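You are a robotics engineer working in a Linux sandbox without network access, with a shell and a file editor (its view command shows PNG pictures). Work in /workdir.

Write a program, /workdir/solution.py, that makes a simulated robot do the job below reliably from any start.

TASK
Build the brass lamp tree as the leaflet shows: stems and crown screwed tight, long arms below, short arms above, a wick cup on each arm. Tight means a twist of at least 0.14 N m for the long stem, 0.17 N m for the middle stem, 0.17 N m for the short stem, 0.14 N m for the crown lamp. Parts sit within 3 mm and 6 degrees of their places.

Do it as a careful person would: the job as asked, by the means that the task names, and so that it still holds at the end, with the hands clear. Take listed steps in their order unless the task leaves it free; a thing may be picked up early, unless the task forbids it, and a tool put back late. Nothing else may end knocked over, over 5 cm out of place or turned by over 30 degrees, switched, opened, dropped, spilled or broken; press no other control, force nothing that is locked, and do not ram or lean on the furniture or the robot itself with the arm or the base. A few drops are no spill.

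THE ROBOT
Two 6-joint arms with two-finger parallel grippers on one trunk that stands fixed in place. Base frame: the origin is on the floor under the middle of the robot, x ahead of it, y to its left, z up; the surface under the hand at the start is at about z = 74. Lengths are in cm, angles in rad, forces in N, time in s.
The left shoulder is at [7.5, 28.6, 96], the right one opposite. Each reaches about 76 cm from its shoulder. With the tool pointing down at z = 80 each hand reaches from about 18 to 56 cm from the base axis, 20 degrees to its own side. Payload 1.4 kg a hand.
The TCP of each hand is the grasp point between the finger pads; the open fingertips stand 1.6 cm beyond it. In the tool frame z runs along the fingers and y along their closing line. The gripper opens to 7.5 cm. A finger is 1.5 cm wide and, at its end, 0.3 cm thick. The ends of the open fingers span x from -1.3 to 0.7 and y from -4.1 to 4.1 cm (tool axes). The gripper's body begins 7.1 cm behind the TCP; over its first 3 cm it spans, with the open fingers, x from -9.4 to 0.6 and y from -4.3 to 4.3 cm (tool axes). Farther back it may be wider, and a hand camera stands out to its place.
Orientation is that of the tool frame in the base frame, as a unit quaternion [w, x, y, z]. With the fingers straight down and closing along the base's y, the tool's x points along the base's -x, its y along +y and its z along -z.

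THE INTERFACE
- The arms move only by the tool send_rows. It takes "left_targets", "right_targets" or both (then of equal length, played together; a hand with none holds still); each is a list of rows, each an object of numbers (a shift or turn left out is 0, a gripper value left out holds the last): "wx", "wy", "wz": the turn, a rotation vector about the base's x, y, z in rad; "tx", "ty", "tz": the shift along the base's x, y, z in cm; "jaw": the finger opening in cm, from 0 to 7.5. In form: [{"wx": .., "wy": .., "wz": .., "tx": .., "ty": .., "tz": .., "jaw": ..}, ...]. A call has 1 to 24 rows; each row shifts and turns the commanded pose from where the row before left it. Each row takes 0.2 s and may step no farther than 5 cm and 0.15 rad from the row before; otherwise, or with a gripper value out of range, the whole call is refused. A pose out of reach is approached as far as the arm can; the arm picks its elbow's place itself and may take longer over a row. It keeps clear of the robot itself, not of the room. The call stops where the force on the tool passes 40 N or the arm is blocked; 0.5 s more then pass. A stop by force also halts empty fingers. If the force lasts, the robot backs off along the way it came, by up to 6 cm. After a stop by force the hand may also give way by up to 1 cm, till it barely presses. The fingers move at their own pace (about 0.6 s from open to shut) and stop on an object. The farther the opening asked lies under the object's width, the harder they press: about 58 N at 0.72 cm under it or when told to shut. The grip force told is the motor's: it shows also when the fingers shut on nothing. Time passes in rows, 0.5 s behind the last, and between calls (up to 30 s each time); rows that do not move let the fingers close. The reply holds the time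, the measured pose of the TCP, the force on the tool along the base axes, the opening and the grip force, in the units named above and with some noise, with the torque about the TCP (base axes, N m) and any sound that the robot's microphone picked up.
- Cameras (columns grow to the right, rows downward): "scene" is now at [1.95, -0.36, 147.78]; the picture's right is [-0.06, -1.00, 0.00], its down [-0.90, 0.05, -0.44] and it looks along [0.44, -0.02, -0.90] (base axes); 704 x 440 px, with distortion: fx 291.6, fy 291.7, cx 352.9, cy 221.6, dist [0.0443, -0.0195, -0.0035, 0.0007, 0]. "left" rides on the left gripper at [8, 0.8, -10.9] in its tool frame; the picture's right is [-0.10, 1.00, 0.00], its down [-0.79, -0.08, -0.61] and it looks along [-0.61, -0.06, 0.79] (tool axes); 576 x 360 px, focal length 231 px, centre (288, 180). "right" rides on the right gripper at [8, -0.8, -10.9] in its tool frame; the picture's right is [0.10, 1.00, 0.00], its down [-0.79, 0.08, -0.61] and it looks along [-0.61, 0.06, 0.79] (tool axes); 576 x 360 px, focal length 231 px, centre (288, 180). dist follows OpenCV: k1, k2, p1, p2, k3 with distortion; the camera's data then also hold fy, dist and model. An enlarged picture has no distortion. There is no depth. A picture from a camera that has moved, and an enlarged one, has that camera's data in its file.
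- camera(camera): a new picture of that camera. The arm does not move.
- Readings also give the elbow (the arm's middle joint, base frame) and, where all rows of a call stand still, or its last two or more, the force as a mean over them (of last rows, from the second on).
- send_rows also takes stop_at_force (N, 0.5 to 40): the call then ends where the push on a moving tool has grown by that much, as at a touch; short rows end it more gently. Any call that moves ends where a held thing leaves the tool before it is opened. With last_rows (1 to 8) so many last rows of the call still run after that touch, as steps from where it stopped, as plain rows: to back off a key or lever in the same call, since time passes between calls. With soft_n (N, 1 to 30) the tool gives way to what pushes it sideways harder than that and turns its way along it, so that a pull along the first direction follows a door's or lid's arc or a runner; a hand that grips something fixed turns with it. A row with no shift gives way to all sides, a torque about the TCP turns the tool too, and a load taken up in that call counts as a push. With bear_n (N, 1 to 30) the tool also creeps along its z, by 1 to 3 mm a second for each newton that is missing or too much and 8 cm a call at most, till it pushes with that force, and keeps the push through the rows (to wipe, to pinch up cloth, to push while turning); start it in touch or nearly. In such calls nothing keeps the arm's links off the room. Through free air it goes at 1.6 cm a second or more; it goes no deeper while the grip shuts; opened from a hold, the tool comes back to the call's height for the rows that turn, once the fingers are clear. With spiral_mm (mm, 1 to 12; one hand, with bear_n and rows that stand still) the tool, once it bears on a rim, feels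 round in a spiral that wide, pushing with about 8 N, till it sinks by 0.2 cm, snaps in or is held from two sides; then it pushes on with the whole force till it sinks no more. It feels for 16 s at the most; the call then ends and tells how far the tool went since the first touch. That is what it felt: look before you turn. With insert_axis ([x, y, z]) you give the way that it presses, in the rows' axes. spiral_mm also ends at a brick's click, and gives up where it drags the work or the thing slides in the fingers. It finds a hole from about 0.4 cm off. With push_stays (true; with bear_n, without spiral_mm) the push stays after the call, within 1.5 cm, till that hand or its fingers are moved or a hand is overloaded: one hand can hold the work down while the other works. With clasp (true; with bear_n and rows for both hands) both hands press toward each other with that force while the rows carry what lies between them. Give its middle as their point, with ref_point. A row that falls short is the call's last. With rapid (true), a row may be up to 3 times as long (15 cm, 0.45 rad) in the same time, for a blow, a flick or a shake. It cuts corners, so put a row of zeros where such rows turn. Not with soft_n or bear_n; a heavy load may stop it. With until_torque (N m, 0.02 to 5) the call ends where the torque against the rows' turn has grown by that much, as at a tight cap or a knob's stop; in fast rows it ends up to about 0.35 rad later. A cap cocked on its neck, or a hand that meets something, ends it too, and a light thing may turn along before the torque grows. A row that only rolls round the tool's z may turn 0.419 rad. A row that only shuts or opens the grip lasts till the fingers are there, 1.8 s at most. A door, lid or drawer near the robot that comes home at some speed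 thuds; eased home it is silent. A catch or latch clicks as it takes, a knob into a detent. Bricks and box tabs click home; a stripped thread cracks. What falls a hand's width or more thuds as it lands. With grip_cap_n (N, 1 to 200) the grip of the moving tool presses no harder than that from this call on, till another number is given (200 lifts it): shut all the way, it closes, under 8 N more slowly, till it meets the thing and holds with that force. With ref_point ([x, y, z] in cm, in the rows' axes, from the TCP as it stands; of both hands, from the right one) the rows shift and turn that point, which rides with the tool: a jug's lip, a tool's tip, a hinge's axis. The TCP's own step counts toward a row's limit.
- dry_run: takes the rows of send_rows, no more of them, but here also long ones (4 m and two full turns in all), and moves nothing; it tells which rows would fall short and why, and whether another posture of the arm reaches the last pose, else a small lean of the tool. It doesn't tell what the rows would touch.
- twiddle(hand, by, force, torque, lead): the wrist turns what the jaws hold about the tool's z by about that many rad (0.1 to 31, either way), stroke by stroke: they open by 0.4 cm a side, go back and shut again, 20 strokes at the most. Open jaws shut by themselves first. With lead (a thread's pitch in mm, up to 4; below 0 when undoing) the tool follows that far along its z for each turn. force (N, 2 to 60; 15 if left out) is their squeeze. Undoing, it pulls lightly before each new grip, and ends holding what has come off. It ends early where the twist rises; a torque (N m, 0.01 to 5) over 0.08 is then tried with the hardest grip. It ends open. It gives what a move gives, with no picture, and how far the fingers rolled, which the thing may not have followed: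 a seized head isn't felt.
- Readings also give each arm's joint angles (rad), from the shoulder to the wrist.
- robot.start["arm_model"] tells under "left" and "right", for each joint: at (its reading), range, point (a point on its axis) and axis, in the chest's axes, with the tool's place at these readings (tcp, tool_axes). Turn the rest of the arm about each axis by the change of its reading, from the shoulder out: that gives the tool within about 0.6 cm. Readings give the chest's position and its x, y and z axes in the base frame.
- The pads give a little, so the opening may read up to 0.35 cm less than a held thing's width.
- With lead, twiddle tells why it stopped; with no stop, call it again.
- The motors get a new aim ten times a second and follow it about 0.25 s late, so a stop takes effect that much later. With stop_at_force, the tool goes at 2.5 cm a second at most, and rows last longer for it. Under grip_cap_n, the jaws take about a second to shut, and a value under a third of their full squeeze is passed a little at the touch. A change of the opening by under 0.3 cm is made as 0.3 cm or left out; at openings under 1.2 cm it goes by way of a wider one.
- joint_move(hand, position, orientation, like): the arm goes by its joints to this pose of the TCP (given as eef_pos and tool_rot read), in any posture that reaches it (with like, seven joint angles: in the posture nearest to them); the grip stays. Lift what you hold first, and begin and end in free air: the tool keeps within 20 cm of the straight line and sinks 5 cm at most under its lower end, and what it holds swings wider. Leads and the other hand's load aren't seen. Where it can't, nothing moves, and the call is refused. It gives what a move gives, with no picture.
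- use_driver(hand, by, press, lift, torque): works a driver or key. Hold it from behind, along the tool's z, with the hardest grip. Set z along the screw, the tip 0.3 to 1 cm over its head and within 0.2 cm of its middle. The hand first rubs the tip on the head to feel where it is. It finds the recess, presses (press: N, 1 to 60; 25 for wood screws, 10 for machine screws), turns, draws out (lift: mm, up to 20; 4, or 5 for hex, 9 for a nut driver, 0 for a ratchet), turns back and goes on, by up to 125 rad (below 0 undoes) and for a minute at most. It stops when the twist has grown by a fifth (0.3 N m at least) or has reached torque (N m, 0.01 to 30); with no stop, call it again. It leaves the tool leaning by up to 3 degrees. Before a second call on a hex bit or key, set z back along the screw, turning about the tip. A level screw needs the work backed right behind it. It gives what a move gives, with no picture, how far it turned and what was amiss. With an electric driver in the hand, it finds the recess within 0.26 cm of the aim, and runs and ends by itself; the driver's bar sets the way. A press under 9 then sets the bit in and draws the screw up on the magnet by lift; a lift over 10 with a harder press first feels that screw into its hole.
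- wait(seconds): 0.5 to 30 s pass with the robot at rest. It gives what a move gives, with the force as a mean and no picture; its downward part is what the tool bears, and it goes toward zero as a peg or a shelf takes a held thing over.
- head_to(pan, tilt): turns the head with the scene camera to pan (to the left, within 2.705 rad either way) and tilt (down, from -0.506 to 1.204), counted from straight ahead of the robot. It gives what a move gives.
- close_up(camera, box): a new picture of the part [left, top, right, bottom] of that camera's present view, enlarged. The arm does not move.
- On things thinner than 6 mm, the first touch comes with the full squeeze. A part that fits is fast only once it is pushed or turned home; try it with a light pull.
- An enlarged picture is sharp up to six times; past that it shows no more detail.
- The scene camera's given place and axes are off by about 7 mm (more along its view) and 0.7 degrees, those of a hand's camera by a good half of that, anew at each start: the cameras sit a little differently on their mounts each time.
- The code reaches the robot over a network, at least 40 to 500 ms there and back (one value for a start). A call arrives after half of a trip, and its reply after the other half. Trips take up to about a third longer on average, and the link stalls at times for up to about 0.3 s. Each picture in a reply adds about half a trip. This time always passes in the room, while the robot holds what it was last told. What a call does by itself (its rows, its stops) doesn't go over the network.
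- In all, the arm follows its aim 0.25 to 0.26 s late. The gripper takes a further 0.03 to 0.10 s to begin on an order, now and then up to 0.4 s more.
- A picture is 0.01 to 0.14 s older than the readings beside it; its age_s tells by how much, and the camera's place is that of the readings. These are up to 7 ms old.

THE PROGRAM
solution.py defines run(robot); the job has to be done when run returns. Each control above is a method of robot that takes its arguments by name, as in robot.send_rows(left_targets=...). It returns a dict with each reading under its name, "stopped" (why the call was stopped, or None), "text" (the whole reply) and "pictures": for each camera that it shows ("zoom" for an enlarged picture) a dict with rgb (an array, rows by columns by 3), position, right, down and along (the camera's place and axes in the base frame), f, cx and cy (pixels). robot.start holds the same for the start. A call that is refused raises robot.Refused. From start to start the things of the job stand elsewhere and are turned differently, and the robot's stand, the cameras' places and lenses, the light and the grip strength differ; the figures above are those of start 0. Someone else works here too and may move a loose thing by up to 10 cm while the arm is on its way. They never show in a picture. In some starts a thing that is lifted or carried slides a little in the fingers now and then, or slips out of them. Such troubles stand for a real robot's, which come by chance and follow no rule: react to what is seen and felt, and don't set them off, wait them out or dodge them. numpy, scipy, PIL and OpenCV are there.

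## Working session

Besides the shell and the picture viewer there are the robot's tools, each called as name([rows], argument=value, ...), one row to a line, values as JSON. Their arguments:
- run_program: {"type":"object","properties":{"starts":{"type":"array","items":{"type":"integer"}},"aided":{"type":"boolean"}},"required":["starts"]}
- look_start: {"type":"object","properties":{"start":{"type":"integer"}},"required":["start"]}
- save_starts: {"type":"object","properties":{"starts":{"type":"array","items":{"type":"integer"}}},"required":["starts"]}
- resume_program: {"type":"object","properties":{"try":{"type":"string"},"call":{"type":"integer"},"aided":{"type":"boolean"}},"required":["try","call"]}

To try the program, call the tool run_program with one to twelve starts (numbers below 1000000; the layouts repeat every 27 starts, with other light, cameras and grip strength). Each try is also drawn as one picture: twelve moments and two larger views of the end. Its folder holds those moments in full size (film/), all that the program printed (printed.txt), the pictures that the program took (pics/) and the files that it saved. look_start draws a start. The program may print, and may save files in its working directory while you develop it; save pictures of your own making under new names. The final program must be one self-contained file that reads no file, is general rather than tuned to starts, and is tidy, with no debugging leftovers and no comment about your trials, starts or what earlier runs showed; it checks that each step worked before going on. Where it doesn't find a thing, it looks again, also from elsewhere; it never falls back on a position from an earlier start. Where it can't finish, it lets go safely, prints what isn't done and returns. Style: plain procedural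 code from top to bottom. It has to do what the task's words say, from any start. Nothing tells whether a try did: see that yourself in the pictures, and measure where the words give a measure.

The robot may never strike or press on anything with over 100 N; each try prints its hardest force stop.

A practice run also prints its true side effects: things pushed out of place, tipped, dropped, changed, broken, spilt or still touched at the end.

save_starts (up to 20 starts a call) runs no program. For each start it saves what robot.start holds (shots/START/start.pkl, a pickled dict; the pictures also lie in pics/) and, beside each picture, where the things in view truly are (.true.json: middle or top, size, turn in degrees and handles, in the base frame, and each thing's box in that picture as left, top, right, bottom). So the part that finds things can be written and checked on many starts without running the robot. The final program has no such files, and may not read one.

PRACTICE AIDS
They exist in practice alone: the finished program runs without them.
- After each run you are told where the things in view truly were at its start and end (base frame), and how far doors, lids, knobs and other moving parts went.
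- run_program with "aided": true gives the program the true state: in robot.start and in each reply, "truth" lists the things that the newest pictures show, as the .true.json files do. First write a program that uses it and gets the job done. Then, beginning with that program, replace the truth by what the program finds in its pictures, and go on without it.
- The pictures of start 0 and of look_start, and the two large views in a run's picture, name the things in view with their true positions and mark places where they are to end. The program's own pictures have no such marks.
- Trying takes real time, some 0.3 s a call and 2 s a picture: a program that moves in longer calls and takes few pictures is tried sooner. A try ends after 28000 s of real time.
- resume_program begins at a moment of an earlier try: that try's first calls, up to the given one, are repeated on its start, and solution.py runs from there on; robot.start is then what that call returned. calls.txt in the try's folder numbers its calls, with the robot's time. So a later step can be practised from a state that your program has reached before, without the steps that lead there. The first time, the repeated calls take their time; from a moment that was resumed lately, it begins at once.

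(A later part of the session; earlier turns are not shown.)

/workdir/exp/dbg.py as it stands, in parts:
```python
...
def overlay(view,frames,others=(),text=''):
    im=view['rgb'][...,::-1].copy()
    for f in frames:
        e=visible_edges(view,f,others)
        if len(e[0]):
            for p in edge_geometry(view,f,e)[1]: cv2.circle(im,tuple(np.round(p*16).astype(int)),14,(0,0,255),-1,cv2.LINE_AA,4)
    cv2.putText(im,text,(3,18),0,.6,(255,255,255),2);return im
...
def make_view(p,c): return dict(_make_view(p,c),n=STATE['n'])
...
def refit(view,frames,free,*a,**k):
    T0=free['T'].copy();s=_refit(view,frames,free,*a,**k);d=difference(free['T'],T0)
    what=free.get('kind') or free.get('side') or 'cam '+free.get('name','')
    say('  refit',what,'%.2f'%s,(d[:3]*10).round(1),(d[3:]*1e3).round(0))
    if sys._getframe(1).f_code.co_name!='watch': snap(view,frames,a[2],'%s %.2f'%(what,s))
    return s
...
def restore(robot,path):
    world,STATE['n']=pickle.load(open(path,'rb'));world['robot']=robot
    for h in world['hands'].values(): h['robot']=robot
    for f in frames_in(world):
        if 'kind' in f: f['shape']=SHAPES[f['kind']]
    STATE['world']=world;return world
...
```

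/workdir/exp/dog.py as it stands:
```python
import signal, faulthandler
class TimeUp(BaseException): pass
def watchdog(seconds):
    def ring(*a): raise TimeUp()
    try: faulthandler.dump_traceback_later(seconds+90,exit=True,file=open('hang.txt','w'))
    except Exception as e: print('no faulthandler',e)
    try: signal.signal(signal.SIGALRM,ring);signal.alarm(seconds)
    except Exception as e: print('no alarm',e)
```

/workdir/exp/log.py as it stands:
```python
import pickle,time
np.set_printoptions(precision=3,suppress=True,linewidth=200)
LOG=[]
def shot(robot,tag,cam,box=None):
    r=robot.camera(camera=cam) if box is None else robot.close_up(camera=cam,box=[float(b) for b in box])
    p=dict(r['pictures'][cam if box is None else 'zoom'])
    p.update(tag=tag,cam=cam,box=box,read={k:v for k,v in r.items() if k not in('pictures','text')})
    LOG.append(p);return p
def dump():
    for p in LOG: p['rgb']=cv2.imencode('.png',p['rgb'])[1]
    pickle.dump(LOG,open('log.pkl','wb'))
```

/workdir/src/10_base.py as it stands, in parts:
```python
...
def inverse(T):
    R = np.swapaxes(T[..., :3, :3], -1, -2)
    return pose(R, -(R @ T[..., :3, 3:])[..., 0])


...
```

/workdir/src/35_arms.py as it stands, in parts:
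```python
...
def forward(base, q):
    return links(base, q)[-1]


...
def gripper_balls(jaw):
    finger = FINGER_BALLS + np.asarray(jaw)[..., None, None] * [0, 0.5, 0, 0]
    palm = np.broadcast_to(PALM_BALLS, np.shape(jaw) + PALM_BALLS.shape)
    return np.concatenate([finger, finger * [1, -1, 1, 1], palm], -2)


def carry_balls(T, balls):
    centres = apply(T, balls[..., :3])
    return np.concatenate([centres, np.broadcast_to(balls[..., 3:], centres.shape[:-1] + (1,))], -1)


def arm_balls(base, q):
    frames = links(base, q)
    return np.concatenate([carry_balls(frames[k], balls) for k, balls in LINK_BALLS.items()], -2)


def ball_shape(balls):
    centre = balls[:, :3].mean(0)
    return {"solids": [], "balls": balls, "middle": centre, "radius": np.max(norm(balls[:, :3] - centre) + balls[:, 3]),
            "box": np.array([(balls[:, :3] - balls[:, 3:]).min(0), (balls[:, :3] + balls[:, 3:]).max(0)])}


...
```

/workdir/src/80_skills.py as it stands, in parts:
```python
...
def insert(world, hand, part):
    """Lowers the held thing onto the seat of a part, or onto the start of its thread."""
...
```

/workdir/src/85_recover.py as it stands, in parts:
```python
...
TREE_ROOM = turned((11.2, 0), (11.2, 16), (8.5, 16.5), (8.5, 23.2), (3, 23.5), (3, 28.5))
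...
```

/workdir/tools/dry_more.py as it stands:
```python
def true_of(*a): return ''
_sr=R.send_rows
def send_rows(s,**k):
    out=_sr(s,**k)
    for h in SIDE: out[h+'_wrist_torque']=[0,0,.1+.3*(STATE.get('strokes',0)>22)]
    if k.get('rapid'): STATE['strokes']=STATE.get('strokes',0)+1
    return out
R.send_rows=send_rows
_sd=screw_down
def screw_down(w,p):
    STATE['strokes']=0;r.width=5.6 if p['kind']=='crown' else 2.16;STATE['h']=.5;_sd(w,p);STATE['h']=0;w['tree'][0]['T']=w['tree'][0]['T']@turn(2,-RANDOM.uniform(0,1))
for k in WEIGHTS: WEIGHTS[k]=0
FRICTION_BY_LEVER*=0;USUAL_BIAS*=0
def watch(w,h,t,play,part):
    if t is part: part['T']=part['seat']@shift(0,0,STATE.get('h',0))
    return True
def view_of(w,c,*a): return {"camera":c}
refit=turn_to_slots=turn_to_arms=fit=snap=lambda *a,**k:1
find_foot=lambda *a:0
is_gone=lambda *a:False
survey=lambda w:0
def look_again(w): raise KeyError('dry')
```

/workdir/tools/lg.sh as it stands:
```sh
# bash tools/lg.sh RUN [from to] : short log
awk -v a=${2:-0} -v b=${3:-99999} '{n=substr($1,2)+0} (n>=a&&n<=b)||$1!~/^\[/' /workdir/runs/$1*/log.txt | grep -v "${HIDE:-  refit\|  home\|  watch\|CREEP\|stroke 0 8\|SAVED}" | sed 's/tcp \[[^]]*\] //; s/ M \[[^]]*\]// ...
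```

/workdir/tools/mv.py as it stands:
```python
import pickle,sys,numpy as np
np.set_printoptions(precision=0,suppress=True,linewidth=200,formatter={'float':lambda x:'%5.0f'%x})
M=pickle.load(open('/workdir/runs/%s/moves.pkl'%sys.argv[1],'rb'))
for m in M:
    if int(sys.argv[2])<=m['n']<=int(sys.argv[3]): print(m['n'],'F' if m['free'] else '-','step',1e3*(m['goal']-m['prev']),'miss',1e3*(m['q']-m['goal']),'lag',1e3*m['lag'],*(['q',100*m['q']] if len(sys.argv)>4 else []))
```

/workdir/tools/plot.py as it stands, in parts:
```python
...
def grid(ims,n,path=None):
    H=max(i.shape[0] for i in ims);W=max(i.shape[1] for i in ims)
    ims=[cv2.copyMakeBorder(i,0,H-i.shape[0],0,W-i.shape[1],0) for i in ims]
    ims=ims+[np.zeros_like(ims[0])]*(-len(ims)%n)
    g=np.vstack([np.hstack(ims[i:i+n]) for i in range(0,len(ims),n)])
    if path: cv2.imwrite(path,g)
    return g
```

```bash
cd /workdir && HIDE=xxx W=150 bash tools/lg.sh 026_start10 850 866; ls runs/026_start10 | head -20; ls runs/026_start10 | grep 'v08[5-6]'; cat tools/v.py; cat src/30_shapes.py
```

```text
[850 1477s] refit cam left 0.66 [-0.1 -0.6 -1.4] [ 2. -4. 3.]
[850 1477s] watch 3 0.78 [0.77 0.73 0.78] [164. 172. 260.] [-0.7 0. -0.4]
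[850 1477s] SEAT short arm [-0.2 0.3 0.2] [ 1. 42. -3.]
[850 1477s] SAVED w850
[850 1477s] PICK the short arm right [ 62.3 -43.4 75.2] up 0.96 w 0.59 lean 12 cost 1.21
[853 1486s] refit short arm 0.72 [ 6.8 2.4 -0.4] [24. 10. 19.]
[854 1489s] home 1 [7.5 4.6 0.2] -> [-0.5 1.5 2.1] [3. 4. 6.]
[855 1489s] refit short arm 0.76 [ 4.7 -0.6 -0.1] [21. 2. -5.]
[863 1501s] home 7 [ 1.6 0.8 -0.8] -> [2.5 0.4 5.5] [ 2. -14. 1.]
[864 1502s] jaw 0.0
[864 1502s] TROUBLE the fingers missed the short arm
[864 1502s] SAVED t864
calls.txt
film
film.png
hang.txt
log.txt
moves.pkl
pics
printed.txt
solution.py
t1010.pkl
t700.pkl
t864.pkl
v0522_0.jpg
v0524_1.jpg
v0528_2.jpg
v0530_3.jpg
v0536_4.jpg
v0538_5.jpg
v0540_6.jpg
v0545_7.jpg
v0850_9.jpg
v0853_0.jpg
v0855_1.jpg
# python tools/v.py RUN cols scale n1 n2 ... | a-b
import sys,glob,cv2
sys.path.insert(0,'/workdir/tools');from plot import grid
d=sorted(glob.glob('/workdir/runs/'+sys.argv[1]))[-1] if glob.glob('/workdir/runs/'+sys.argv[1]) else sorted(glob.glob('/workdir/runs/'+sys.argv[1]+'*'))[-1];fs=[]
for a in sys.argv[4:]:
    if a[0].isdigit():
        r=[int(x) for x in a.split('-')]
        for n in range(r[0],r[-1]+1): fs+=sorted(glob.glob(d+'/v%04d_*.jpg'%n))
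    else: fs+=sorted(glob.glob(d+'/'+a))
k=float(sys.argv[3]);ims=[cv2.imread(f) for f in fs];ims=[cv2.resize(i,(int(576*k),int(576*k*i.shape[0]/i.shape[1])),interpolation=cv2.INTER_AREA) for i in ims]
grid(ims,min(int(sys.argv[2]),len(ims)),'/workdir/pics/m.png');print(len(ims))
# ---------------------------------------------------------------- the kit, in cm

def turned(*profile):
    return make_shape([lathe([(0, profile[0][1]), *profile, (0, profile[-1][1])])])


def slot_marks(T, length=0.49, width=0.275):
    """The edges of a slot's mouth round the origin of T, in a face that looks along its z."""
    corners = apply(T, [(-length, -width, 0), (length, -width, 0), (length, width, 0), (-length, width, 0)])
    return [edge_rows(corner + fractions(norm(side), 0.1)[:, None] * side, unit(side), T[:3, 2],
                      np.cross(T[:3, 2], unit(side))) for corner, side in zip(corners, np.roll(corners, -1, 0) - corners)]


def hub_shape(radius, slots, bore=0.425):
    """A disc with a bore and with slots that run right through it."""
    mouths = [turn(2, 2 * np.pi * k / slots) @ shift(SLOT_RADIUS, 0, 0) @ face
              for k in range(slots) for face in (shift(0, 0, HUB_HEIGHT), turn(0, np.pi))]
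    return make_shape([lathe([(bore, 0), (radius, 0), (radius, HUB_HEIGHT), (bore, HUB_HEIGHT)])],
                      [mark for mouth in mouths for mark in slot_marks(mouth)])


def arm_shape(reach, under, over, half=0.25, tab=0.46, deep=1.72, disc=0.85, pin=0.295, top=1.85):
    """A flat S with a tab that points down under the origin, and a pin that points up at x = reach."""
    def curve(points):
        run = np.r_[0, np.cumsum(norm(np.diff(points, axis=0)))]
        return CubicSpline(run, points)(np.linspace(0, run[-1], int(reach * 4)))

    root = [(-tab, 0.9), (-tab, 0.17 - deep), (0.12 - tab, -deep), (tab - 0.12, -deep), (tab, 0.17 - deep), (tab, 0),
            (under[0][0], 0)]
    holder = [(0, disc - 0.45), (0.42, disc - 0.45), (0.75, disc - 0.22), (0.75, disc), (pin, disc), (pin, top - 0.1),
              (pin - 0.1, top), (0, top)]
    return make_shape([plate([*root, *curve(under), *curve(over)], -half, half), lathe(holder, (reach, 0, 0), 0.1)])


def rack_shape(pitch=4.2):
    marks = [m for k in range(-3, 4) for m in slot_marks(shift(4.5 - RAIL / 2, k * pitch, 3.2), 0.5, 0.3)]
    return make_shape([plate([(-4.5, 0), (4.5, 0), (4.5, 3.2), (4.5 - RAIL, 3.2), (4.5 - RAIL, BOARD), (-4.5, BOARD)],
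                             -14, 14, 0.3)], marks)


def peg_board_shape(pitch=5.5, peg=0.32):
    pegs = [lathe([(0, BOARD), (peg, BOARD), (peg, 2), (0, 2)], (0, k * pitch, 0)) for k in (-1, 0, 1)]
    return make_shape([block((-3, 3), (-8.5, 8.5), (0, BOARD), 0.3), *pegs])


KIT = {"foot": 1, "long stem": 1, "middle stem": 1, "short stem": 1, "four-slot hub": 1, "three-slot hub": 1,
       "long arm": 4, "short arm": 3, "crown": 1, "cup": 7}
WEIGHTS = {"foot": 12, "long stem": 2.0, "middle stem": 1.5, "short stem": 1.0, "four-slot hub": 2.5, "three-slot hub": 2.2,
           "long arm": 0.4, "short arm": 0.3, "crown": 1.0, "cup": 0.3}
TWISTS = {"long stem": 0.14, "middle stem": 0.17, "short stem": 0.17, "crown": 0.14}
ARM_REACH = {"long arm": 7.4, "short arm": 4.6}
SLOTS = {"four-slot hub": 4, "three-slot hub": 3}
SLOT_RADIUS, HUB_HEIGHT, TAB, STUD, HOLDER = 1.7, 1.8, 1.72, 0.98, 0.85
RAIL, BOARD = 1.75, 0.8
RAIL_SHAPE = make_shape([block((4.5 - RAIL, 4.5), (-14, 14), (0, 3.2))])
SHAPES = {
    "foot": turned((5.8, 0), (6, 0.22), (6, 0.8), (5.55, 1.2), (4.3, 1.7), (2.0, 2.7), (1.29, 3.27), (1.29, 3.8),
                   (0.37, 3.8), (0.37, 4.63), (0.28, 4.77)),
    "long stem": turned((1.04, 0), (1.04, 0.33), (0.87, 0.67), (0.88, 1.7), (1.38, 2.56), (1.39, 3.3), (1.35, 3.88),
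                        (0.78, 5.5), (1.08, 5.93), (1.08, 6.4), (0.38, 6.4), (0.38, 9.03), (0.29, 9.17)),
    "middle stem": turned((1.04, 0), (1.04, 0.33), (0.87, 0.67), (0.87, 1.65), (1.16, 2.35), (1.18, 2.84), (1.16, 3.33),
                          (0.78, 4.5), (1.08, 4.93), (1.08, 5.4), (0.38, 5.4), (0.38, 8.03), (0.29, 8.17)),
    "short stem": turned((1.04, 0), (1.04, 0.33), (0.87, 0.67), (0.87, 1.37), (0.97, 2.3), (0.78, 2.7), (1.08, 3.13),
                         (1.08, 3.6), (0.38, 3.6), (0.38, 4.43), (0.29, 4.57)),
    "four-slot hub": hub_shape(2.7, 4),
    "three-slot hub": hub_shape(2.5, 3),
    "long arm": arm_shape(7.4, [(0.73, 0.48), (1.27, 0.72), (1.92, 0.78), (2.8, 0.41), (3.87, -0.37), (4.8, -0.95),
                                (5.64, -1.17), (6.54, -0.99), (7.33, -0.44), (7.85, 0.13)],
                          [(6.98, 0.46), (6.43, -0.06), (5.59, -0.29), (4.53, 0.21), (3.42, 1.04), (2.5, 1.52),
                           (1.75, 1.66), (0.79, 1.47), (-0.09, 0.93)]),
    "short arm": arm_shape(4.6, [(0.72, 0.56), (0.94, 0.75), (1.21, 0.86), (1.61, 0.68), (2.23, 0.1), (2.95, -0.56),
                                 (3.7, -0.79), (4.36, -0.59), (5.03, 0.13)],
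                           [(4.26, 0.47), (3.99, 0.18), (3.7, 0.05), (3.2, 0.32), (2.53, 1.0), (1.81, 1.56),
                            (1.15, 1.7), (0.45, 1.44), (-0.09, 0.91)]),
    "crown": turned((1.05, 0), (1.05, 0.47), (0.89, 1.25), (2.14, 1.64), (2.8, 2.8), (2.61, 2.8), (2.3, 2.25),
                    (1.85, 1.95), (0.45, 1.84), (0.45, 3.3), (0.77, 3.82), (0.29, 4.41), (0.39, 4.71), (0.03, 5.55)),
    "cup": turned((1.02, 0), (1.02, 0.23), (0.69, 0.56), (0.69, 1.15), (1.4, 1.41), (1.95, 2.59), (1.8, 2.59),
                  (1.39, 1.8), (0.5, 1.8), (0.5, 2.1), (0.13, 2.51), (0.07, 2.98)),
    "rack": rack_shape(),
    "peg board": peg_board_shape(),
}

# The ways each kind may lie on a table, as degrees about its own x and then its own y.
RESTS = {"foot": [(0, 0)], "long stem": [(0, 96), (0, 0)], "middle stem": [(0, 92), (0, 0)],
         "short stem": [(0, 88), (0, 0)], "four-slot hub": [(0, 0), (0, 90)], "three-slot hub": [(0, 0), (0, 90)],
         "long arm": [(0, 6), (90, -4), (-90, -4)], "short arm": [(0, 15), (90, -6), (-90, -6)],
         "crown": [(0, 0), (0, 57), (0, 135)], "cup": [(0, 0), (0, 68), (0, 174)], "rack": [(0, 0)],
         "peg board": [(0, 0)]}


def make_thing(kind, T):
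    return {"kind": kind, "shape": SHAPES[kind], "T": T, "parent": None, "troubles": 0}


def lamp_tree():
    """The parts of the whole tree in the leaflet's order, each at its seat on the part that bears it."""
    parts = []

    def add(kind, parent, seat):
        parts.append(dict(make_thing(kind, seat), parent=parent, seat=seat, done=False))
        return parts[-1]

    foot = add("foot", None, np.eye(4))
    long_stem = add("long stem", foot, shift(0, 0, 3.8))
    lower_hub = add("four-slot hub", long_stem, shift(0, 0, 6.4))
    middle_stem = add("middle stem", long_stem, shift(0, 0, 6.4 + HUB_HEIGHT))
    upper_hub = add("three-slot hub", middle_stem, shift(0, 0, 5.4))
    short_stem = add("short stem", middle_stem, shift(0, 0, 5.4 + HUB_HEIGHT))
    arms = [add(kind, hub, turn(2, 2 * np.pi * k / KIT[kind]) @ shift(SLOT_RADIUS, 0, HUB_HEIGHT))
            for kind, hub in (("long arm", lower_hub), ("short arm", upper_hub)) for k in range(KIT[kind])]
    add("crown", short_stem, shift(0, 0, 3.6))
    for arm in arms:
        add("cup", arm, shift(ARM_REACH[arm["kind"]], 0, HOLDER))
    return parts
```

```bash
cd /workdir && python tools/v.py 026_start10 2 1.0 853 855 901 904; python tools/mv.py runs/026_start10 855 864
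```

```text
4Traceback (most recent call last):
  File "/workdir/tools/mv.py", line 3, in <module>
    M=pickle.load(open('/workdir/runs/%s/moves.pkl'%sys.argv[1],'rb'))
                  ~~~~^^^^^^^^^^^^^^^^^^^^^^^^^^^^^^^^^^^^^^^^^^^^^^^
FileNotFoundError: [Errno 2] No such file or directory: '/workdir/runs/runs/026_start10/moves.pkl'
```

View /workdir/pics/m.png

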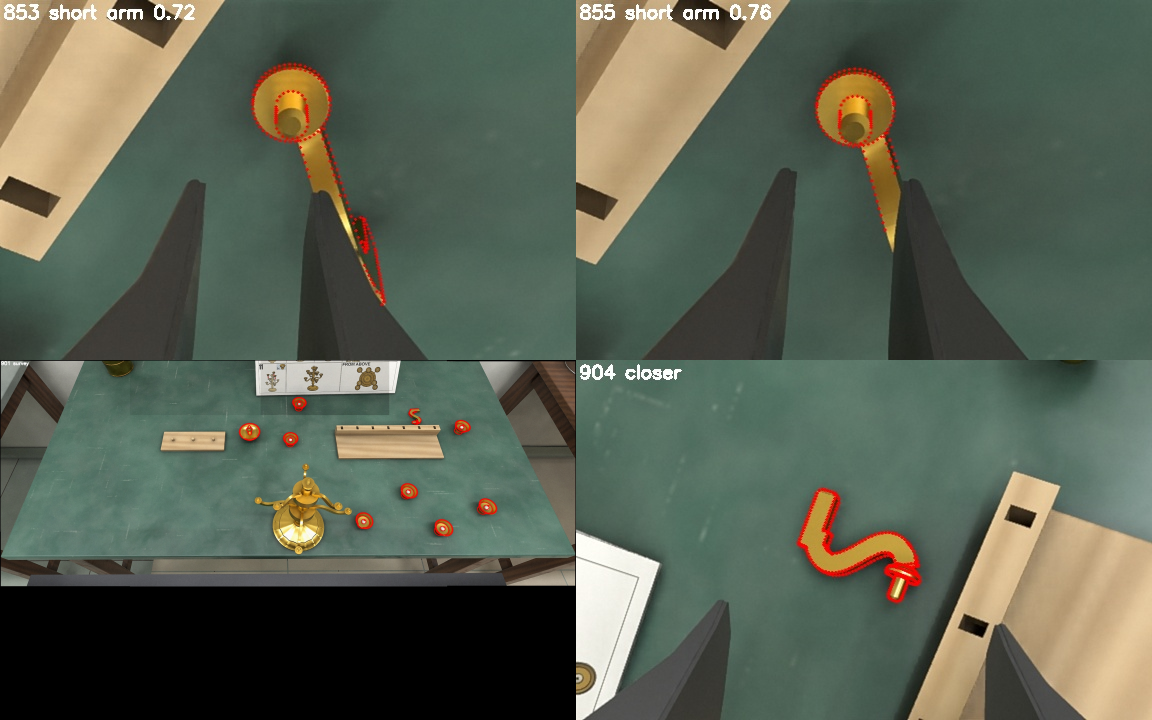

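```bash
cd /workdir && cat tools/mv.py; python tools/mv.py 026_start10 852 864 q; cat src/35_arms.py
```

```text
import pickle,sys,numpy as np
np.set_printoptions(precision=0,suppress=True,linewidth=200,formatter={'float':lambda x:'%5.0f'%x})
M=pickle.load(open('/workdir/runs/%s/moves.pkl'%sys.argv[1],'rb'))
for m in M:
    if int(sys.argv[2])<=m['n']<=int(sys.argv[3]): print(m['n'],'F' if m['free'] else '-','step',1e3*(m['goal']-m['prev']),'miss',1e3*(m['q']-m['goal']),'lag',1e3*m['lag'],*(['q',100*m['q']] if len(sys.argv)>4 else []))
852 - step [    0   500  -200     0     0     0] miss [   -6    23   -10    -1    -6    16] lag [    6    14   -15     2     5   -12] q [  -27   121    65   109    -5    77]
854 F step [    5    76  -148    76    30   -32] miss [   -2    17   -27     6    -2     3] lag [   10    15     3     8    13   -12] q [  -27   131    47   118    -3    74]
856 F step [   -2    81  -115    40    11     0] miss [   -3   -11    23    -7     3     1] lag [   -3    29   -26    17    10     0] q [  -28   143    33   122    -0    75]
857 F step [    2     0     3    -9     0     0] miss [    3    -1    -8    10     0    -0] lag [    7    -5    26   -26    -1     2] q [  -27   143    32   122    -0    75]
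858 F step [    0     0     8   -10    -9     0] miss [   -2    11   -49    14    -1    -2] lag [    4   -16    76   -41   -12     4] q [  -27   144    28   122    -1    74]
859 F step [    0     0    27    -2     7     0] miss [   -0    13   -28     1    -1     0] lag [    2   -19    82   -43    12     1] q [  -27   145    28   122    -1    75]
860 F step [    0     0     0    14     0     0] miss [    0    -2     1    12    -1     1] lag [    1    -4    47    -8     1     1] q [  -27   145    28   125    -1    75]
861 F step [    0     0     5   -16     2     0] miss [    0     4    10    -2    11     0] lag [    1   -10    70   -45     0     1] q [  -27   145    30   123     1    75]
862 F step [    0     0   -18     7   -12     0] miss [    1    -1    22   -11    -3    -0] lag [    1    -5   -10     6   -13     2] q [  -27   145    30   123    -1    75]
863 F step [    0     0   -21    10     2     0] miss [   -1    16   -12     7    -3    -2] lag [    3   -22     3    -0     6     4] q [  -27   147    27   124    -1    74]
# ---------------------------------------------------------------- the robot's arms
# Joints: base turn, shoulder, elbow, wrist pitch, wrist yaw, roll.

LOWEST = np.array([-2.5, -1.536, 0.30, -1.536, -1.536, -2.059])
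HIGHEST = np.array([2.5, 2.06, 3.054, 1.536, 1.536, 2.059])
UPPER_ARM, FOREARM, FOREARM_BEND, WRIST = 26.4, 25.224, 0.2402, 7.4
WRIST_TO_TCP = np.array([4.4, 0, 16.63])
JOINT_AXES = np.array([(0, 0, 1), (0, 1, 0), (0, 1, 0), (0, 1, 0), (-1, 0, 0), (0, 0, 1)], float)
SHOULDERS = {side: shift(6, 30 * sign, 96) for side, sign in SIDE.items()}
WIDE_OPEN = 7.5


def links(base, q):
    """The frames of the six joints and of the tool."""
    q = np.asarray(q, float)
    frames = [base @ turn(2, q[..., 0])]
    for step in (shift(2, 0, 0) @ turn(1, q[..., 1]), shift(0, 0, UPPER_ARM) @ turn(1, q[..., 2] - FOREARM_BEND),
                 shift(0, 0, FOREARM) @ turn(1, q[..., 3] + FOREARM_BEND), shift(0, 0, WRIST) @ turn(0, -q[..., 4]),
                 turn(2, q[..., 5]), shift(*WRIST_TO_TCP)):
        frames.append(frames[-1] @ step)
    return frames


def forward(base, q):
    return links(base, q)[-1]


def joints_for(base, T):
    """Joint angles for a tool pose; out of reach, the elbow's angle falls below its range."""
    T = inverse(base) @ T
    wrist = T[..., :3, 3] - T[..., :3, :3] @ WRIST_TO_TCP
    azimuth = np.arctan2(wrist[..., 1], wrist[..., 0])
    R = turn(2, -azimuth) @ T
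    pitch = np.arctan2(R[..., 0, 2], R[..., 2, 2]) % (2 * np.pi)
    out, up = norm(wrist[..., :2]) - 2 - WRIST * np.sin(pitch), wrist[..., 2] - WRIST * np.cos(pitch)
    cosine = (out ** 2 + up ** 2 - UPPER_ARM ** 2 - FOREARM ** 2) / (2 * UPPER_ARM * FOREARM)
    bend = np.arccos(np.clip(cosine, -1, 1)) - np.maximum(cosine - 1, 0)
    shoulder = np.arctan2(out, up) - np.arctan2(FOREARM * np.sin(bend), UPPER_ARM + FOREARM * np.cos(bend))
    return np.stack([azimuth, shoulder, bend + FOREARM_BEND, pitch - shoulder - bend - FOREARM_BEND,
                     np.arcsin(np.clip(R[..., 1, 2], -1, 1)), np.arctan2(R[..., 1, 0], R[..., 1, 1])], -1)


def jacobian(base, q):
    frames = links(base, q)
    axes = [frame[..., :3, :3] @ axis for frame, axis in zip(frames, JOINT_AXES)]
    return np.stack([np.concatenate([np.cross(axis, (frames[-1] - frame)[..., :3, 3]), axis], -1)
                     for frame, axis in zip(frames, axes)], -1)


def finger_balls():
    """Balls (x, y, z, radius) that fill a shut finger on the tool's +y side."""
    balls = []
    for z in (1.45, 1.1, 0.7, 0.25, -0.3, -0.95, -1.7, -2.6, -3.7, -5.0, -6.4):
        radius = np.interp(z, (-5, -2.9, -1.35, 1.5), (1.05, 0.62, 0.34, 0.15))
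        back = np.interp(z, (-5, -4, -3, 0.12, 1.55), (-9.4, -6.3, -4.6, -1.85, -0.65))
        xs = np.linspace(back + radius, 0.68 - radius, int((0.68 - back) / (2 * radius + 0.08)) + 1)
        balls += [(x, radius, z, radius) for x in xs]
    return np.array(balls)


FINGER_BALLS = finger_balls()
PALM_BALLS = np.array([(x, y, -8.3, 1.4) for x in np.linspace(-8.2, -0.7, 5) for y in np.linspace(-3.1, 3.1, 4)]
                      + [(-4.4, 0, z, 3.1) for z in (-10.5, -13)] + [(-4.4, 0, -16.6, 3.8)]
                      + [(x, 0, -11.8, 1.1) for x in np.arange(-0.5, 7, 1.4)] + [(7.7, y, -12.5, 2.05) for y in (-0.7, 0.7)])
OUTMOST = np.vstack([FINGER_BALLS[:4], PALM_BALLS[[0, 3, 16, 19, 22, -2, -1]]])
LINK_BALLS = {1: np.array([(0, 0, z, 4.8) for z in np.arange(2, 28, 4.0)]),
              2: np.array([(-5.8 * (1 - z / FOREARM), 0, z, 4.3) for z in np.arange(1, 26, 3.0)]),
              3: np.array([(0, 0, 3.7, 3.9), (-3.8, 0, 3.5, 3.4), (-4, 0, WRIST, 3.5), (-7, 0, WRIST, 3.5)])}
FINGER_EDGE = np.array([(-4.5, 0.16, -2.99), (-1.79, 0, 0.12), (-0.66, 0.01, 1.46), (-0.49, 0.01, 1.57),
                        (0.48, 0.01, 1.55), (0.59, 0.24, 1.48), (0.69, 0.67, -1.35), (0.76, 1.24, -2.93),
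                        (0.78, 2.1, -5.04)])


def gripper_balls(jaw):
    finger = FINGER_BALLS + np.asarray(jaw)[..., None, None] * [0, 0.5, 0, 0]
    palm = np.broadcast_to(PALM_BALLS, np.shape(jaw) + PALM_BALLS.shape)
    return np.concatenate([finger, finger * [1, -1, 1, 1], palm], -2)


def carry_balls(T, balls):
    centres = apply(T, balls[..., :3])
    return np.concatenate([centres, np.broadcast_to(balls[..., 3:], centres.shape[:-1] + (1,))], -1)


def arm_balls(base, q):
    frames = links(base, q)
    return np.concatenate([carry_balls(frames[k], balls) for k, balls in LINK_BALLS.items()], -2)


def ball_shape(balls):
    centre = balls[:, :3].mean(0)
    return {"solids": [], "balls": balls, "middle": centre, "radius": np.max(norm(balls[:, :3] - centre) + balls[:, 3]),
            "box": np.array([(balls[:, :3] - balls[:, 3:]).min(0), (balls[:, :3] + balls[:, 3:]).max(0)])}


def finger_outlines():
    """The edges of the open fingers that stand out against the room in their own camera."""
    rows = []
    for mirror in ((1, 1, 1), (1, -1, 1)):
        line = (FINGER_EDGE + [0, WIDE_OPEN / 2, 0]) * mirror
        rows += [edge_rows(a + fractions(norm(b - a), 0.15)[:, None] * (b - a), unit(b - a), UP, -UP)
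                 for a, b in zip(line, line[1:])]
    return {"solids": [], "edges": np.vstack(rows), "middle": np.zeros(3), "radius": 8}


def camera_mount(side):
    along, right = unit([-0.609, -0.0595 * SIDE[side], 0.791]), unit([-0.0972 * SIDE[side], 0.9953, 0])
    down = unit(np.cross(along, right))
    return pose(np.c_[np.cross(down, along), down, along], (8.0, 0.78 * SIDE[side], -10.93))
```

```bash
cd /workdir && ls runs/026_start10/pics | sed -n '1,6p'; ls runs/026_start10/pics | wc -l; sed -n '330,346p' runs/026_start10/calls.txt | cut -c1-150; head -30 tools/dry.py; cat src/40_fit.py | sed -n 1,110p
```

```text
1001_zoom.json
1001_zoom.png
1006_zoom.json
1006_zoom.png
1008_zoom.json
1008_zoom.png
386
330 632.6 s send_rows
331 635.0 s send_rows
332 635.3 s close_up
333 641.1 s send_rows
334 643.3 s send_rows
335 649.0 s send_rows
336 654.6 s send_rows
337 656.6 s send_rows
338 657.0 s close_up
339 657.5 s close_up
340 658.0 s close_up
341 660.1 s send_rows
342 661.5 s send_rows
343 662.9 s send_rows
344 664.3 s send_rows
345 665.8 s send_rows
346 667.2 s send_rows
# kinematic dry run of solution.py with perfect vision: python tools/dry.py layout...
import pickle,sys,os,time
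os.makedirs('/tmp/dry',exist_ok=True);os.chdir('/tmp/dry');exec(compile(open('/workdir/solution.py').read(),'/workdir/solution.py','exec'))
LAY=pickle.load(open('/workdir/cache/layouts','rb'))
class R:
    class Refused(Exception): pass
    def __init__(s):
        s.start=pickle.load(open('/workdir/shots/0/start.pkl','rb'));s.T={h:forward(SHOULDERS[h],read_joints(s.start,h)) for h in SIDE};s.t=0
        s.q={h:read_joints(s.start,h) for h in SIDE};s.jaw={h:7.5 for h in SIDE};s.width=0
    def rep(s):
        r=dict(s.start,stopped=None,clock=s.t,text='')
        for h in SIDE:
            q=s.q[h];T=forward(SHOULDERS[h],q);k=SIDE[h];r[h+'_joint angles']=[-k*q[0],q[1],0,q[2],q[3],k*q[4]+np.pi/2,-k*q[5]];r[h+'_eef_pos']=T[:3,3];r[h+'_tool_rot']=np.roll(Rotation.from_matrix(T[:3,:3]).as_quat(),1);r[h+'_gripper_width']=s.jaw[h]
        r['pictures']=dict(r['pictures'],zoom=r['pictures']['scene']);return r
    def send_rows(s,**k):
        s.t+=.8
        for h in SIDE:
            for w in k.get(h+'_targets',[]):
                d=np.array([w.get(a,0) for a in('tx','ty','tz','wx','wy','wz')]);m=3 if k.get('rapid') else 1;assert norm(d[:3])<5*m and norm(d[3:])<.15*m,d;s.T[h]=nudged(s.T[h],d);s.t+=.2
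                a=joints_for(SHOULDERS[h],s.T[h]);s.q[h]=np.clip(s.q[h],a-FRICTION,a+FRICTION)
                if 'jaw' in w: s.jaw[h]=w['jaw'] or s.width;s.t+=.5
        return s.rep()
    def __getattr__(s,n): return lambda **k:s.rep()
def first_survey(w):
    for k in('boards','loose'): w[k]=[make_thing(a,b.copy()) for a,b in lay[k]]
    w['scene']['T']=lay['scene']
def note_table(w,v): w['table']=lay['table'];w['fixtures']=[leaflet_frame(lay['edge'])]
def sighting(w,h): return dict(read=h['q']-h['offset'],T=h['T'],covariance=np.eye(6)*1e-6)
find_mount=adjust_all=look_at=look_at_held=watch=lambda *a,**k:True
_pick=pick
# ---------------------------------------------------------------- fitting shapes to the edges in pictures
# A frame is a dict with its pose "T" in its "parent" frame (or the room) and perhaps a "shape".
# A view is a picture with its pinhole figures and the frame of its camera.

def placed(frame):
    return frame["T"] if frame.get("parent") is None else placed(frame["parent"]) @ frame["T"]


def lineage(frame):
    return [] if frame is None else [frame] + lineage(frame.get("parent"))


def without(frames, frame):
    return [f for f in frames if f is not frame]


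def middle(frame):
    return apply(placed(frame), frame["shape"]["middle"])


def make_view(picture, camera):
    return {"rgb": picture["rgb"], "f": picture["f"], "centre": np.array([picture["cx"], picture["cy"]]) - 0.5,
            "camera": camera, "levels": {}}


def project(view, points):
    """Pixels and depths of points of the room."""
    local = apply(inverse(placed(view["camera"])), points)
    depth = np.maximum(local[..., 2], 0.1)
    return view["f"] * local[..., :2] / depth[..., None] + view["centre"], depth


def in_picture(view, pixels, border=2):
    return np.all((pixels > border) & (pixels < np.array(view["rgb"].shape[1::-1]) - 1 - border), -1)


def paint(canvas, view, frame, value, corner=(0, 0)):
    """Fills the silhouette of a frame's shape on a canvas that begins at that corner of the view."""
    relative = inverse(placed(view["camera"])) @ placed(frame)
    for solid in frame["shape"]["solids"]:
        local = apply(relative, solid["slices"])
        pixels = view["f"] * local[..., :2] / np.maximum(local[..., 2:], 0.5) + view["centre"] - corner
        for outline in np.round(pixels * 8).astype(np.int32):
            cv2.fillPoly(canvas, [cv2.convexHull(outline) if "at" in solid else outline], value, shift=3)
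    for x, y, z, radius in carry_balls(relative, frame["shape"].get("balls", np.zeros((0, 4)))):
        if z > radius + 2:
            centre = view["f"] * np.array([x, y]) / z + view["centre"] - corner
            cv2.circle(canvas, centre.astype(int).tolist(), int(view["f"] * (1.2 * radius + 0.1) / z), value, -1)
    return canvas


def hidden_from(eye, points, frames, margin=0.08):
    hidden = np.zeros(len(points), bool)
    if not len(points):
        return hidden
    centre = points.mean(0)
    reach, sight = norm(points - centre).max(), unit(eye - centre)
    for frame in frames:
        offset = middle(frame) - centre
        if norm(offset - sight * max(offset @ sight, 0)) < reach + frame["shape"]["radius"]:
            back = inverse(placed(frame))
            hidden[~hidden] = hidden_by(frame["shape"], apply(back, points[~hidden]), apply(back, eye), margin)
    return hidden


def visible_edges(view, frame, others, most=420):
    """The contour of a frame's shape, as far as the view shows it."""
    T, eye = placed(frame), placed(view["camera"])[:3, 3]
    local_eye = apply(inverse(T), eye)
    points, tangents, outward = contour(frame["shape"], local_eye)
    room = apply(T, points)
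    across_sight = norm(np.cross(tangents, unit(local_eye - points))) > 0.3
    keep = np.flatnonzero(in_picture(view, project(view, room)[0]) & across_sight)
    keep = keep[::1 + len(keep) // (2 * most)]
    keep = keep[~hidden_by(frame["shape"], points[keep], local_eye, -0.025)]
    keep = keep[~hidden_from(eye, room[keep], [o for o in others if o is not frame])]
    return points[keep], tangents[keep], outward[keep]


def edge_geometry(view, frame, edges):
    """Room points, pixels and picture normals of edges, and how a shift in the room moves them."""
    T, camera = placed(frame), placed(view["camera"])
    relative = inverse(camera) @ T
    local = apply(relative, edges[0])
    plane = np.cross(local, edges[1] @ relative[:3, :3].T)
    plane[np.sum(plane * (edges[2] @ relative[:3, :3].T), 1) < 0] *= -1
    plane /= norm(plane[:, :2])[:, None] + 1e-12
    scale = view["f"] / np.maximum(local[:, 2:], 0.1)
    return apply(T, edges[0]), scale * local[:, :2] + view["centre"], plane[:, :2], scale * plane @ camera[:3, :3].T


def against_background(view, frame, edges, pixels, normals, others):
    """Which edges have something other than brass behind them."""
    cell = 0.07 * view["f"] / project(view, middle(frame))[1]
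    beyond = pixels / cell + 2 * normals
    corner = beyond.min(0) - 1
    canvas = np.zeros((beyond.max(0) - corner + 2).astype(int)[::-1], np.uint8)
    coarse = dict(view, f=view["f"] / cell, centre=view["centre"] / cell)
    for thing in [frame] + [o for o in others if o is not frame and norm(middle(o) - middle(frame)) < 12]:
        if thing.get("kind") in KIT:
            paint(canvas, coarse, thing, 1, corner)
    column, line = np.round(beyond - corner).astype(int).T
    return (norm(edges[2]) > 0) & (canvas[line, column] == 0) & (frame.get("kind") in KIT)


def colours_at(view, pixels, step):
    """Colours at pixels (rows by columns by 2), from a copy of the picture as coarse as step."""
    level = int(np.clip(np.log2(max(step, 1)) + 0.4, 0, 4))
    levels = view["levels"]
    for k in range(level + 1):
```

```bash
cd /workdir && cat > tools/off.py <<'E'
# offline helpers: exec(open('tools/off.py').read())
import pickle,sys,os,time,json,glob
os.makedirs('/tmp/dry',exist_ok=True);os.chdir('/tmp/dry')
exec(compile(''.join(open(f).read() for f in sorted(glob.glob('/workdir/src/[0-9]*.py'))+['/workdir/exp/dog.py','/workdir/exp/log.py','/workdir/exp/dbg.py']),'all','exec'))
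sys.path.insert(0,'/workdir/tools');from plot import grid
OUT=sys.stdout
def rundir(r): return sorted(glob.glob('/workdir/runs/'+r))[-1] if glob.glob('/workdir/runs/'+r) else sorted(glob.glob('/workdir/runs/'+r+'*'))[-1]
def load(r,name):
    w=restore(None,rundir(r)+'/'+name+'.pkl');w['tree room']['shape']=TREE_ROOM;return w
def pic(r,n):
    f=glob.glob(rundir(r)+'/pics/%03d_*.png'%n)[0];p=json.load(open(f[:-3]+'json'));p['rgb']=cv2.imread(f)[...,::-1].copy();return p
def hand_at(w,r,side,n,jaw=None):
    m=[m for m in pickle.load(open(rundir(r)+'/moves.pkl','rb')) if m['side']==side and m['n']<=n][-1];h=w['hands'][side]
    h['q']=m['q'];h['T']=forward(h['base'],h['q']);h['jaw']=jaw or h['jaw']
    h['shape']=ball_shape(np.vstack([gripper_balls(h['jaw']),carry_balls(inverse(h['T']),arm_balls(h['base'],h['q']))]));return h
E
cat > /tmp/a.py <<'E'
exec(open('/workdir/tools/off.py').read())
w=load('026_start10','t864');ims=[]
print(w['hands']['right']['errors'])
for n in (853,855):
    h=hand_at(w,'026_start10','right',n,1.9);p=pic('026_start10',n);print({k:v for k,v in p.items() if k!='rgb'})
    v=make_view(p,h['camera']);rack=[b for b in w['boards'] if b['kind']=='rack'][0]
    ims.append(overlay(v,[rack,w['in work']],[h]))
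    T=rack['T'].copy();refit(v,[rack],rack,(.5,.5,.01),.001,[h],2);rack['T']=T
grid(ims,2,'/workdir/pics/m.png')
E
python /tmp/a.py; grep -A3 PICK runs/026_start10/log.txt | grep -v home | cut -c1-100 | grep -v '^--' | awk '/PICK/{printf "\n%s ",$0} /refit/{printf "| %s ", substr($0,index($0,"refit")+5,42)}' | sed 's/  */ /g' | cut -c1-200
```

```text
[ 0.001  0.     0.001  0.05   0.009  0.021  1.63  -0.24  -0.377 -0.    -0.016  0.006  0.     0.     0.     0.001  0.001  0.   ]

[520 0s] PICK the long arm right [ 46.6 -24.4 74.9] up -0.09 w 0.91 lean 6 cost 3.16 | long arm 0.75 [-1. 1.9 -0.7] [16. 24. | long arm 0.74 [-0.1 -1.1 -0.4] [-4. -1. - 
[536 1010s] PICK the long arm right [ 39.2 -21.8 74.5] up -0.00 w 0.59 lean 55 cost 1.48 | long arm 0.85 [-1.7 -0.6 0.9] [-1. 18. - | long arm 0.89 [0.8 0.2 0.5] [ 3. -3. -3.] 
[569 1056s] PICK the long arm right [ 37.8 -48.2 75.4] up 0.99 w 0.50 lean 14 cost 0.02 | long arm 0.84 [-0.3 0.2 -0.3] [ 1. 2. - | long arm 0.85 [ 0.5 1.5 -0.2] [ 1. -1. 
[598 1101s] PICK the long arm right [ 47.1 -42.1 75.8] up 0.97 w 0.50 lean 61 cost 0.49 | long arm 0.83 [-0.6 -0.6 -0.4] [ 15. -28. 
[668 1199s] PICK the long arm right [ 63.8 -24.1 75.4] up 0.99 w 0.50 lean 19 cost 1.37 | long arm 0.88 [-1.2 -0.6 -0.3] [ 6. 14. - | long arm 0.86 [ 0.7 -0.3 -0.2] [ 2. -2. - 
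[688 1234s] PICK the long arm right [ 41.5 -44. 75.4] up 0.99 w 0.50 lean 23 cost 0.05 | long arm 0.83 [-2.1 1.9 -0.3] [1. 8. 2.] 
[738 1296s] PICK the long arm right [ 40. -43. 74.6] up -0.00 w 0.59 lean 24 cost 2.34 | long arm 0.75 [-0.1 1. -0.5] [-27. -13. | long arm 0.75 [1.1 0. 1. ] [ 3. -12. - 
[775 1363s] PICK the short arm right [ 61.5 -19.2 75.3] up 0.96 w 0.50 lean 33 cost 0.23 | short arm 0.77 [-2.5 2.5 0.7] [ -4. -62 
[813 1422s] PICK the short arm right [ 62.5 -33.9 75.2] up 0.95 w 0.50 lean 25 cost 0.45 | short arm 0.71 [-1.1 1.1 -1.5] [ 8. 33. 
[850 1477s] PICK the short arm right [ 62.3 -43.4 75.2] up 0.96 w 0.59 lean 12 cost 1.21 | short arm 0.72 [ 6.8 2.4 -0.4] [24. 10. | short arm 0.76 [ 4.7 -0.6 -0.1] [21. 2. 
[904 1552s] PICK the cup right [ 57.6 -53.6 75.5] up 1.00 w 3.90 lean 27 cost 1.14 | cup 0.89 [-0.4 -0.8 -1. ] [12. -3. 0.] | cup 0.90 [-0.1 -0.5 -0. ] [-2. 2. 0.] 
[925 1593s] PICK the cup right [ 41.7 -43.3 75.6] up 1.00 w 3.90 lean 1 cost 1.02 | cup 0.86 [-0.2 -1.3 -0.7] [-3. -3. 0.] | cup 0.85 [-1. -0.6 -0.9] [-3. 3. 0.] 
[944 1626s] PICK the cup right [ 41. -46.9 75.5] up 1.00 w 3.90 lean 2 cost 1.03 | cup 0.85 [ 0.1 3.3 -0.7] [6. 8. 0.] | cup 0.86 [ 0.6 -0.9 0. ] [-6. -5. 0.] 
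[961 1655s] PICK the cup right [ 42.9 -41.5 75.5] up 1.00 w 3.90 lean 2 cost 1.01 | cup 0.86 [-0.8 2. -1.2] [-3. 10. 1.] | cup 0.87 [ 1.1 -0.5 -0.3] [-1. -4. -0.] 
[979 1685s] PICK the cup right [ 41.7 -47.1 75.5] up 1.00 w 3.90 lean 4 cost 1.02 | cup 0.85 [-0.6 2. -1. ] [-10. 7. 0. | cup 0.85 [ 0.6 -0.1 -0.4] [ 0. -2. -0.] 
[995 1712s] PICK the cup right [ 42.7 -45.6 75.5] up 1.00 w 3.90 lean 4 cost 1.01 | cup 0.86 [ 0.9 1. -0.3] [ 0. -1. 0.] | cup 0.86 [-1.5 -0.7 -1.2] [-4. 3. -0.] Traceback (most recent call last):
  File "/tmp/a.py", line 5, in <module>
    h=hand_at(w,'026_start10','right',n,1.9);p=pic('026_start10',n);print({k:v for k,v in p.items() if k!='rgb'})
                                               ~~~^^^^^^^^^^^^^^^^^
  File "<string>", line 11, in pic
IndexError: list index out of range
```

View /workdir/pics/m.png

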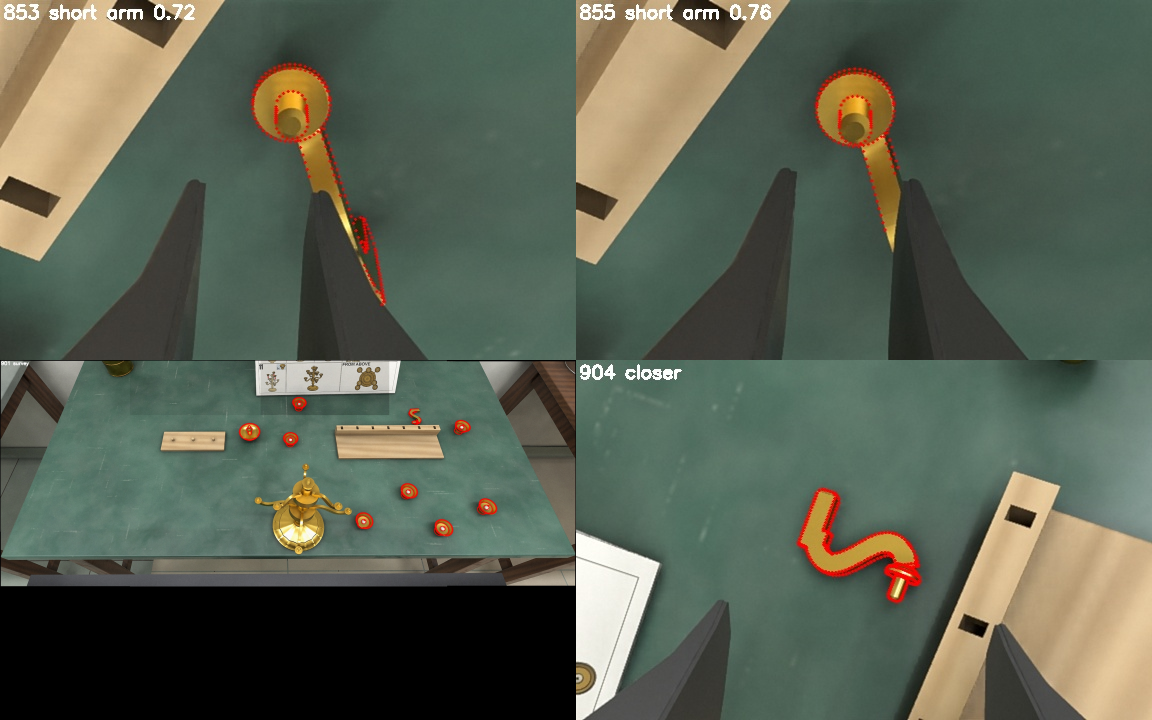

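```bash
cd /workdir && ls runs/026_start10/pics | grep '^8[4-6].*png' | tr '\n' ' '; sed -n '846,866p' runs/026_start10/calls.txt | cut -c1-150
```

```text
846_zoom.png 849_zoom.png 850_zoom.png 851_zoom.png 854_zoom.png 855_zoom.png 856_zoom.png 862_zoom.png 863_zoom.png 864_zoom.png 846 1474.0 s send_rows
847 1476.6 s send_rows
848 1476.9 s close_up
849 1477.6 s close_up
850 1478.2 s close_up
851 1485.3 s send_rows
852 1486.5 s send_rows
853 1486.8 s close_up
854 1488.6 s send_rows
855 1488.9 s close_up
856 1490.9 s send_rows
857 1492.3 s send_rows
858 1493.7 s send_rows
859 1495.2 s send_rows
860 1496.6 s send_rows
861 1498.0 s send_rows
862 1499.4 s send_rows
863 1500.8 s send_rows
864 1502.4 s send_rows
865 1503.8 s wait
866 1505.1 s wait
```

```bash
cd /workdir && python - <<'E'
s=open('tools/off.py').read()
s=s.replace("f=glob.glob(rundir(r)+'/pics/%03d_*.png'%n)[0];","""calls=[int(l.split()[0]) for l in open(rundir(r)+'/calls.txt') if l.split()[-1] in('close_up','camera')];fs=sorted(glob.glob(rundir(r)+'/pics/*.png'),key=lambda f:int(os.path.basename(f).split('_')[0]))
    f=fs[calls.index(n)-len(calls)];""")
open('tools/off.py','w').write(s)
E
python /tmp/a.py
```

```text
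[ 0.001  0.     0.001  0.05   0.009  0.021  1.63  -0.24  -0.377 -0.    -0.016  0.006  0.     0.     0.     0.001  0.001  0.   ]
{'position': [52.28, -35.3, 89.25], 'right': [0.7935, 0.5993, 0.106], 'down': [0.3082, -0.546, 0.7791], 'along': [0.5247, -0.5855, -0.6179], 'f': 870.2, 'cx': 266.0, 'cy': 300.2, 'age_s': 0.081}
[864 0s]   refit rack 0.89 [6.3 1.1 0. ] [-1. -0.  0.]
{'position': [52.76, -35.43, 89.21], 'right': [0.7713, 0.6246, 0.1224], 'down': [0.3236, -0.5504, 0.7696], 'along': [0.5481, -0.554, -0.6267], 'f': 870.2, 'cx': 281.0, 'cy': 288.5, 'age_s': 0.063}
[864 0s]   refit rack 0.84 [10.9  0.5  0. ] [-1. -0.  1.]
```

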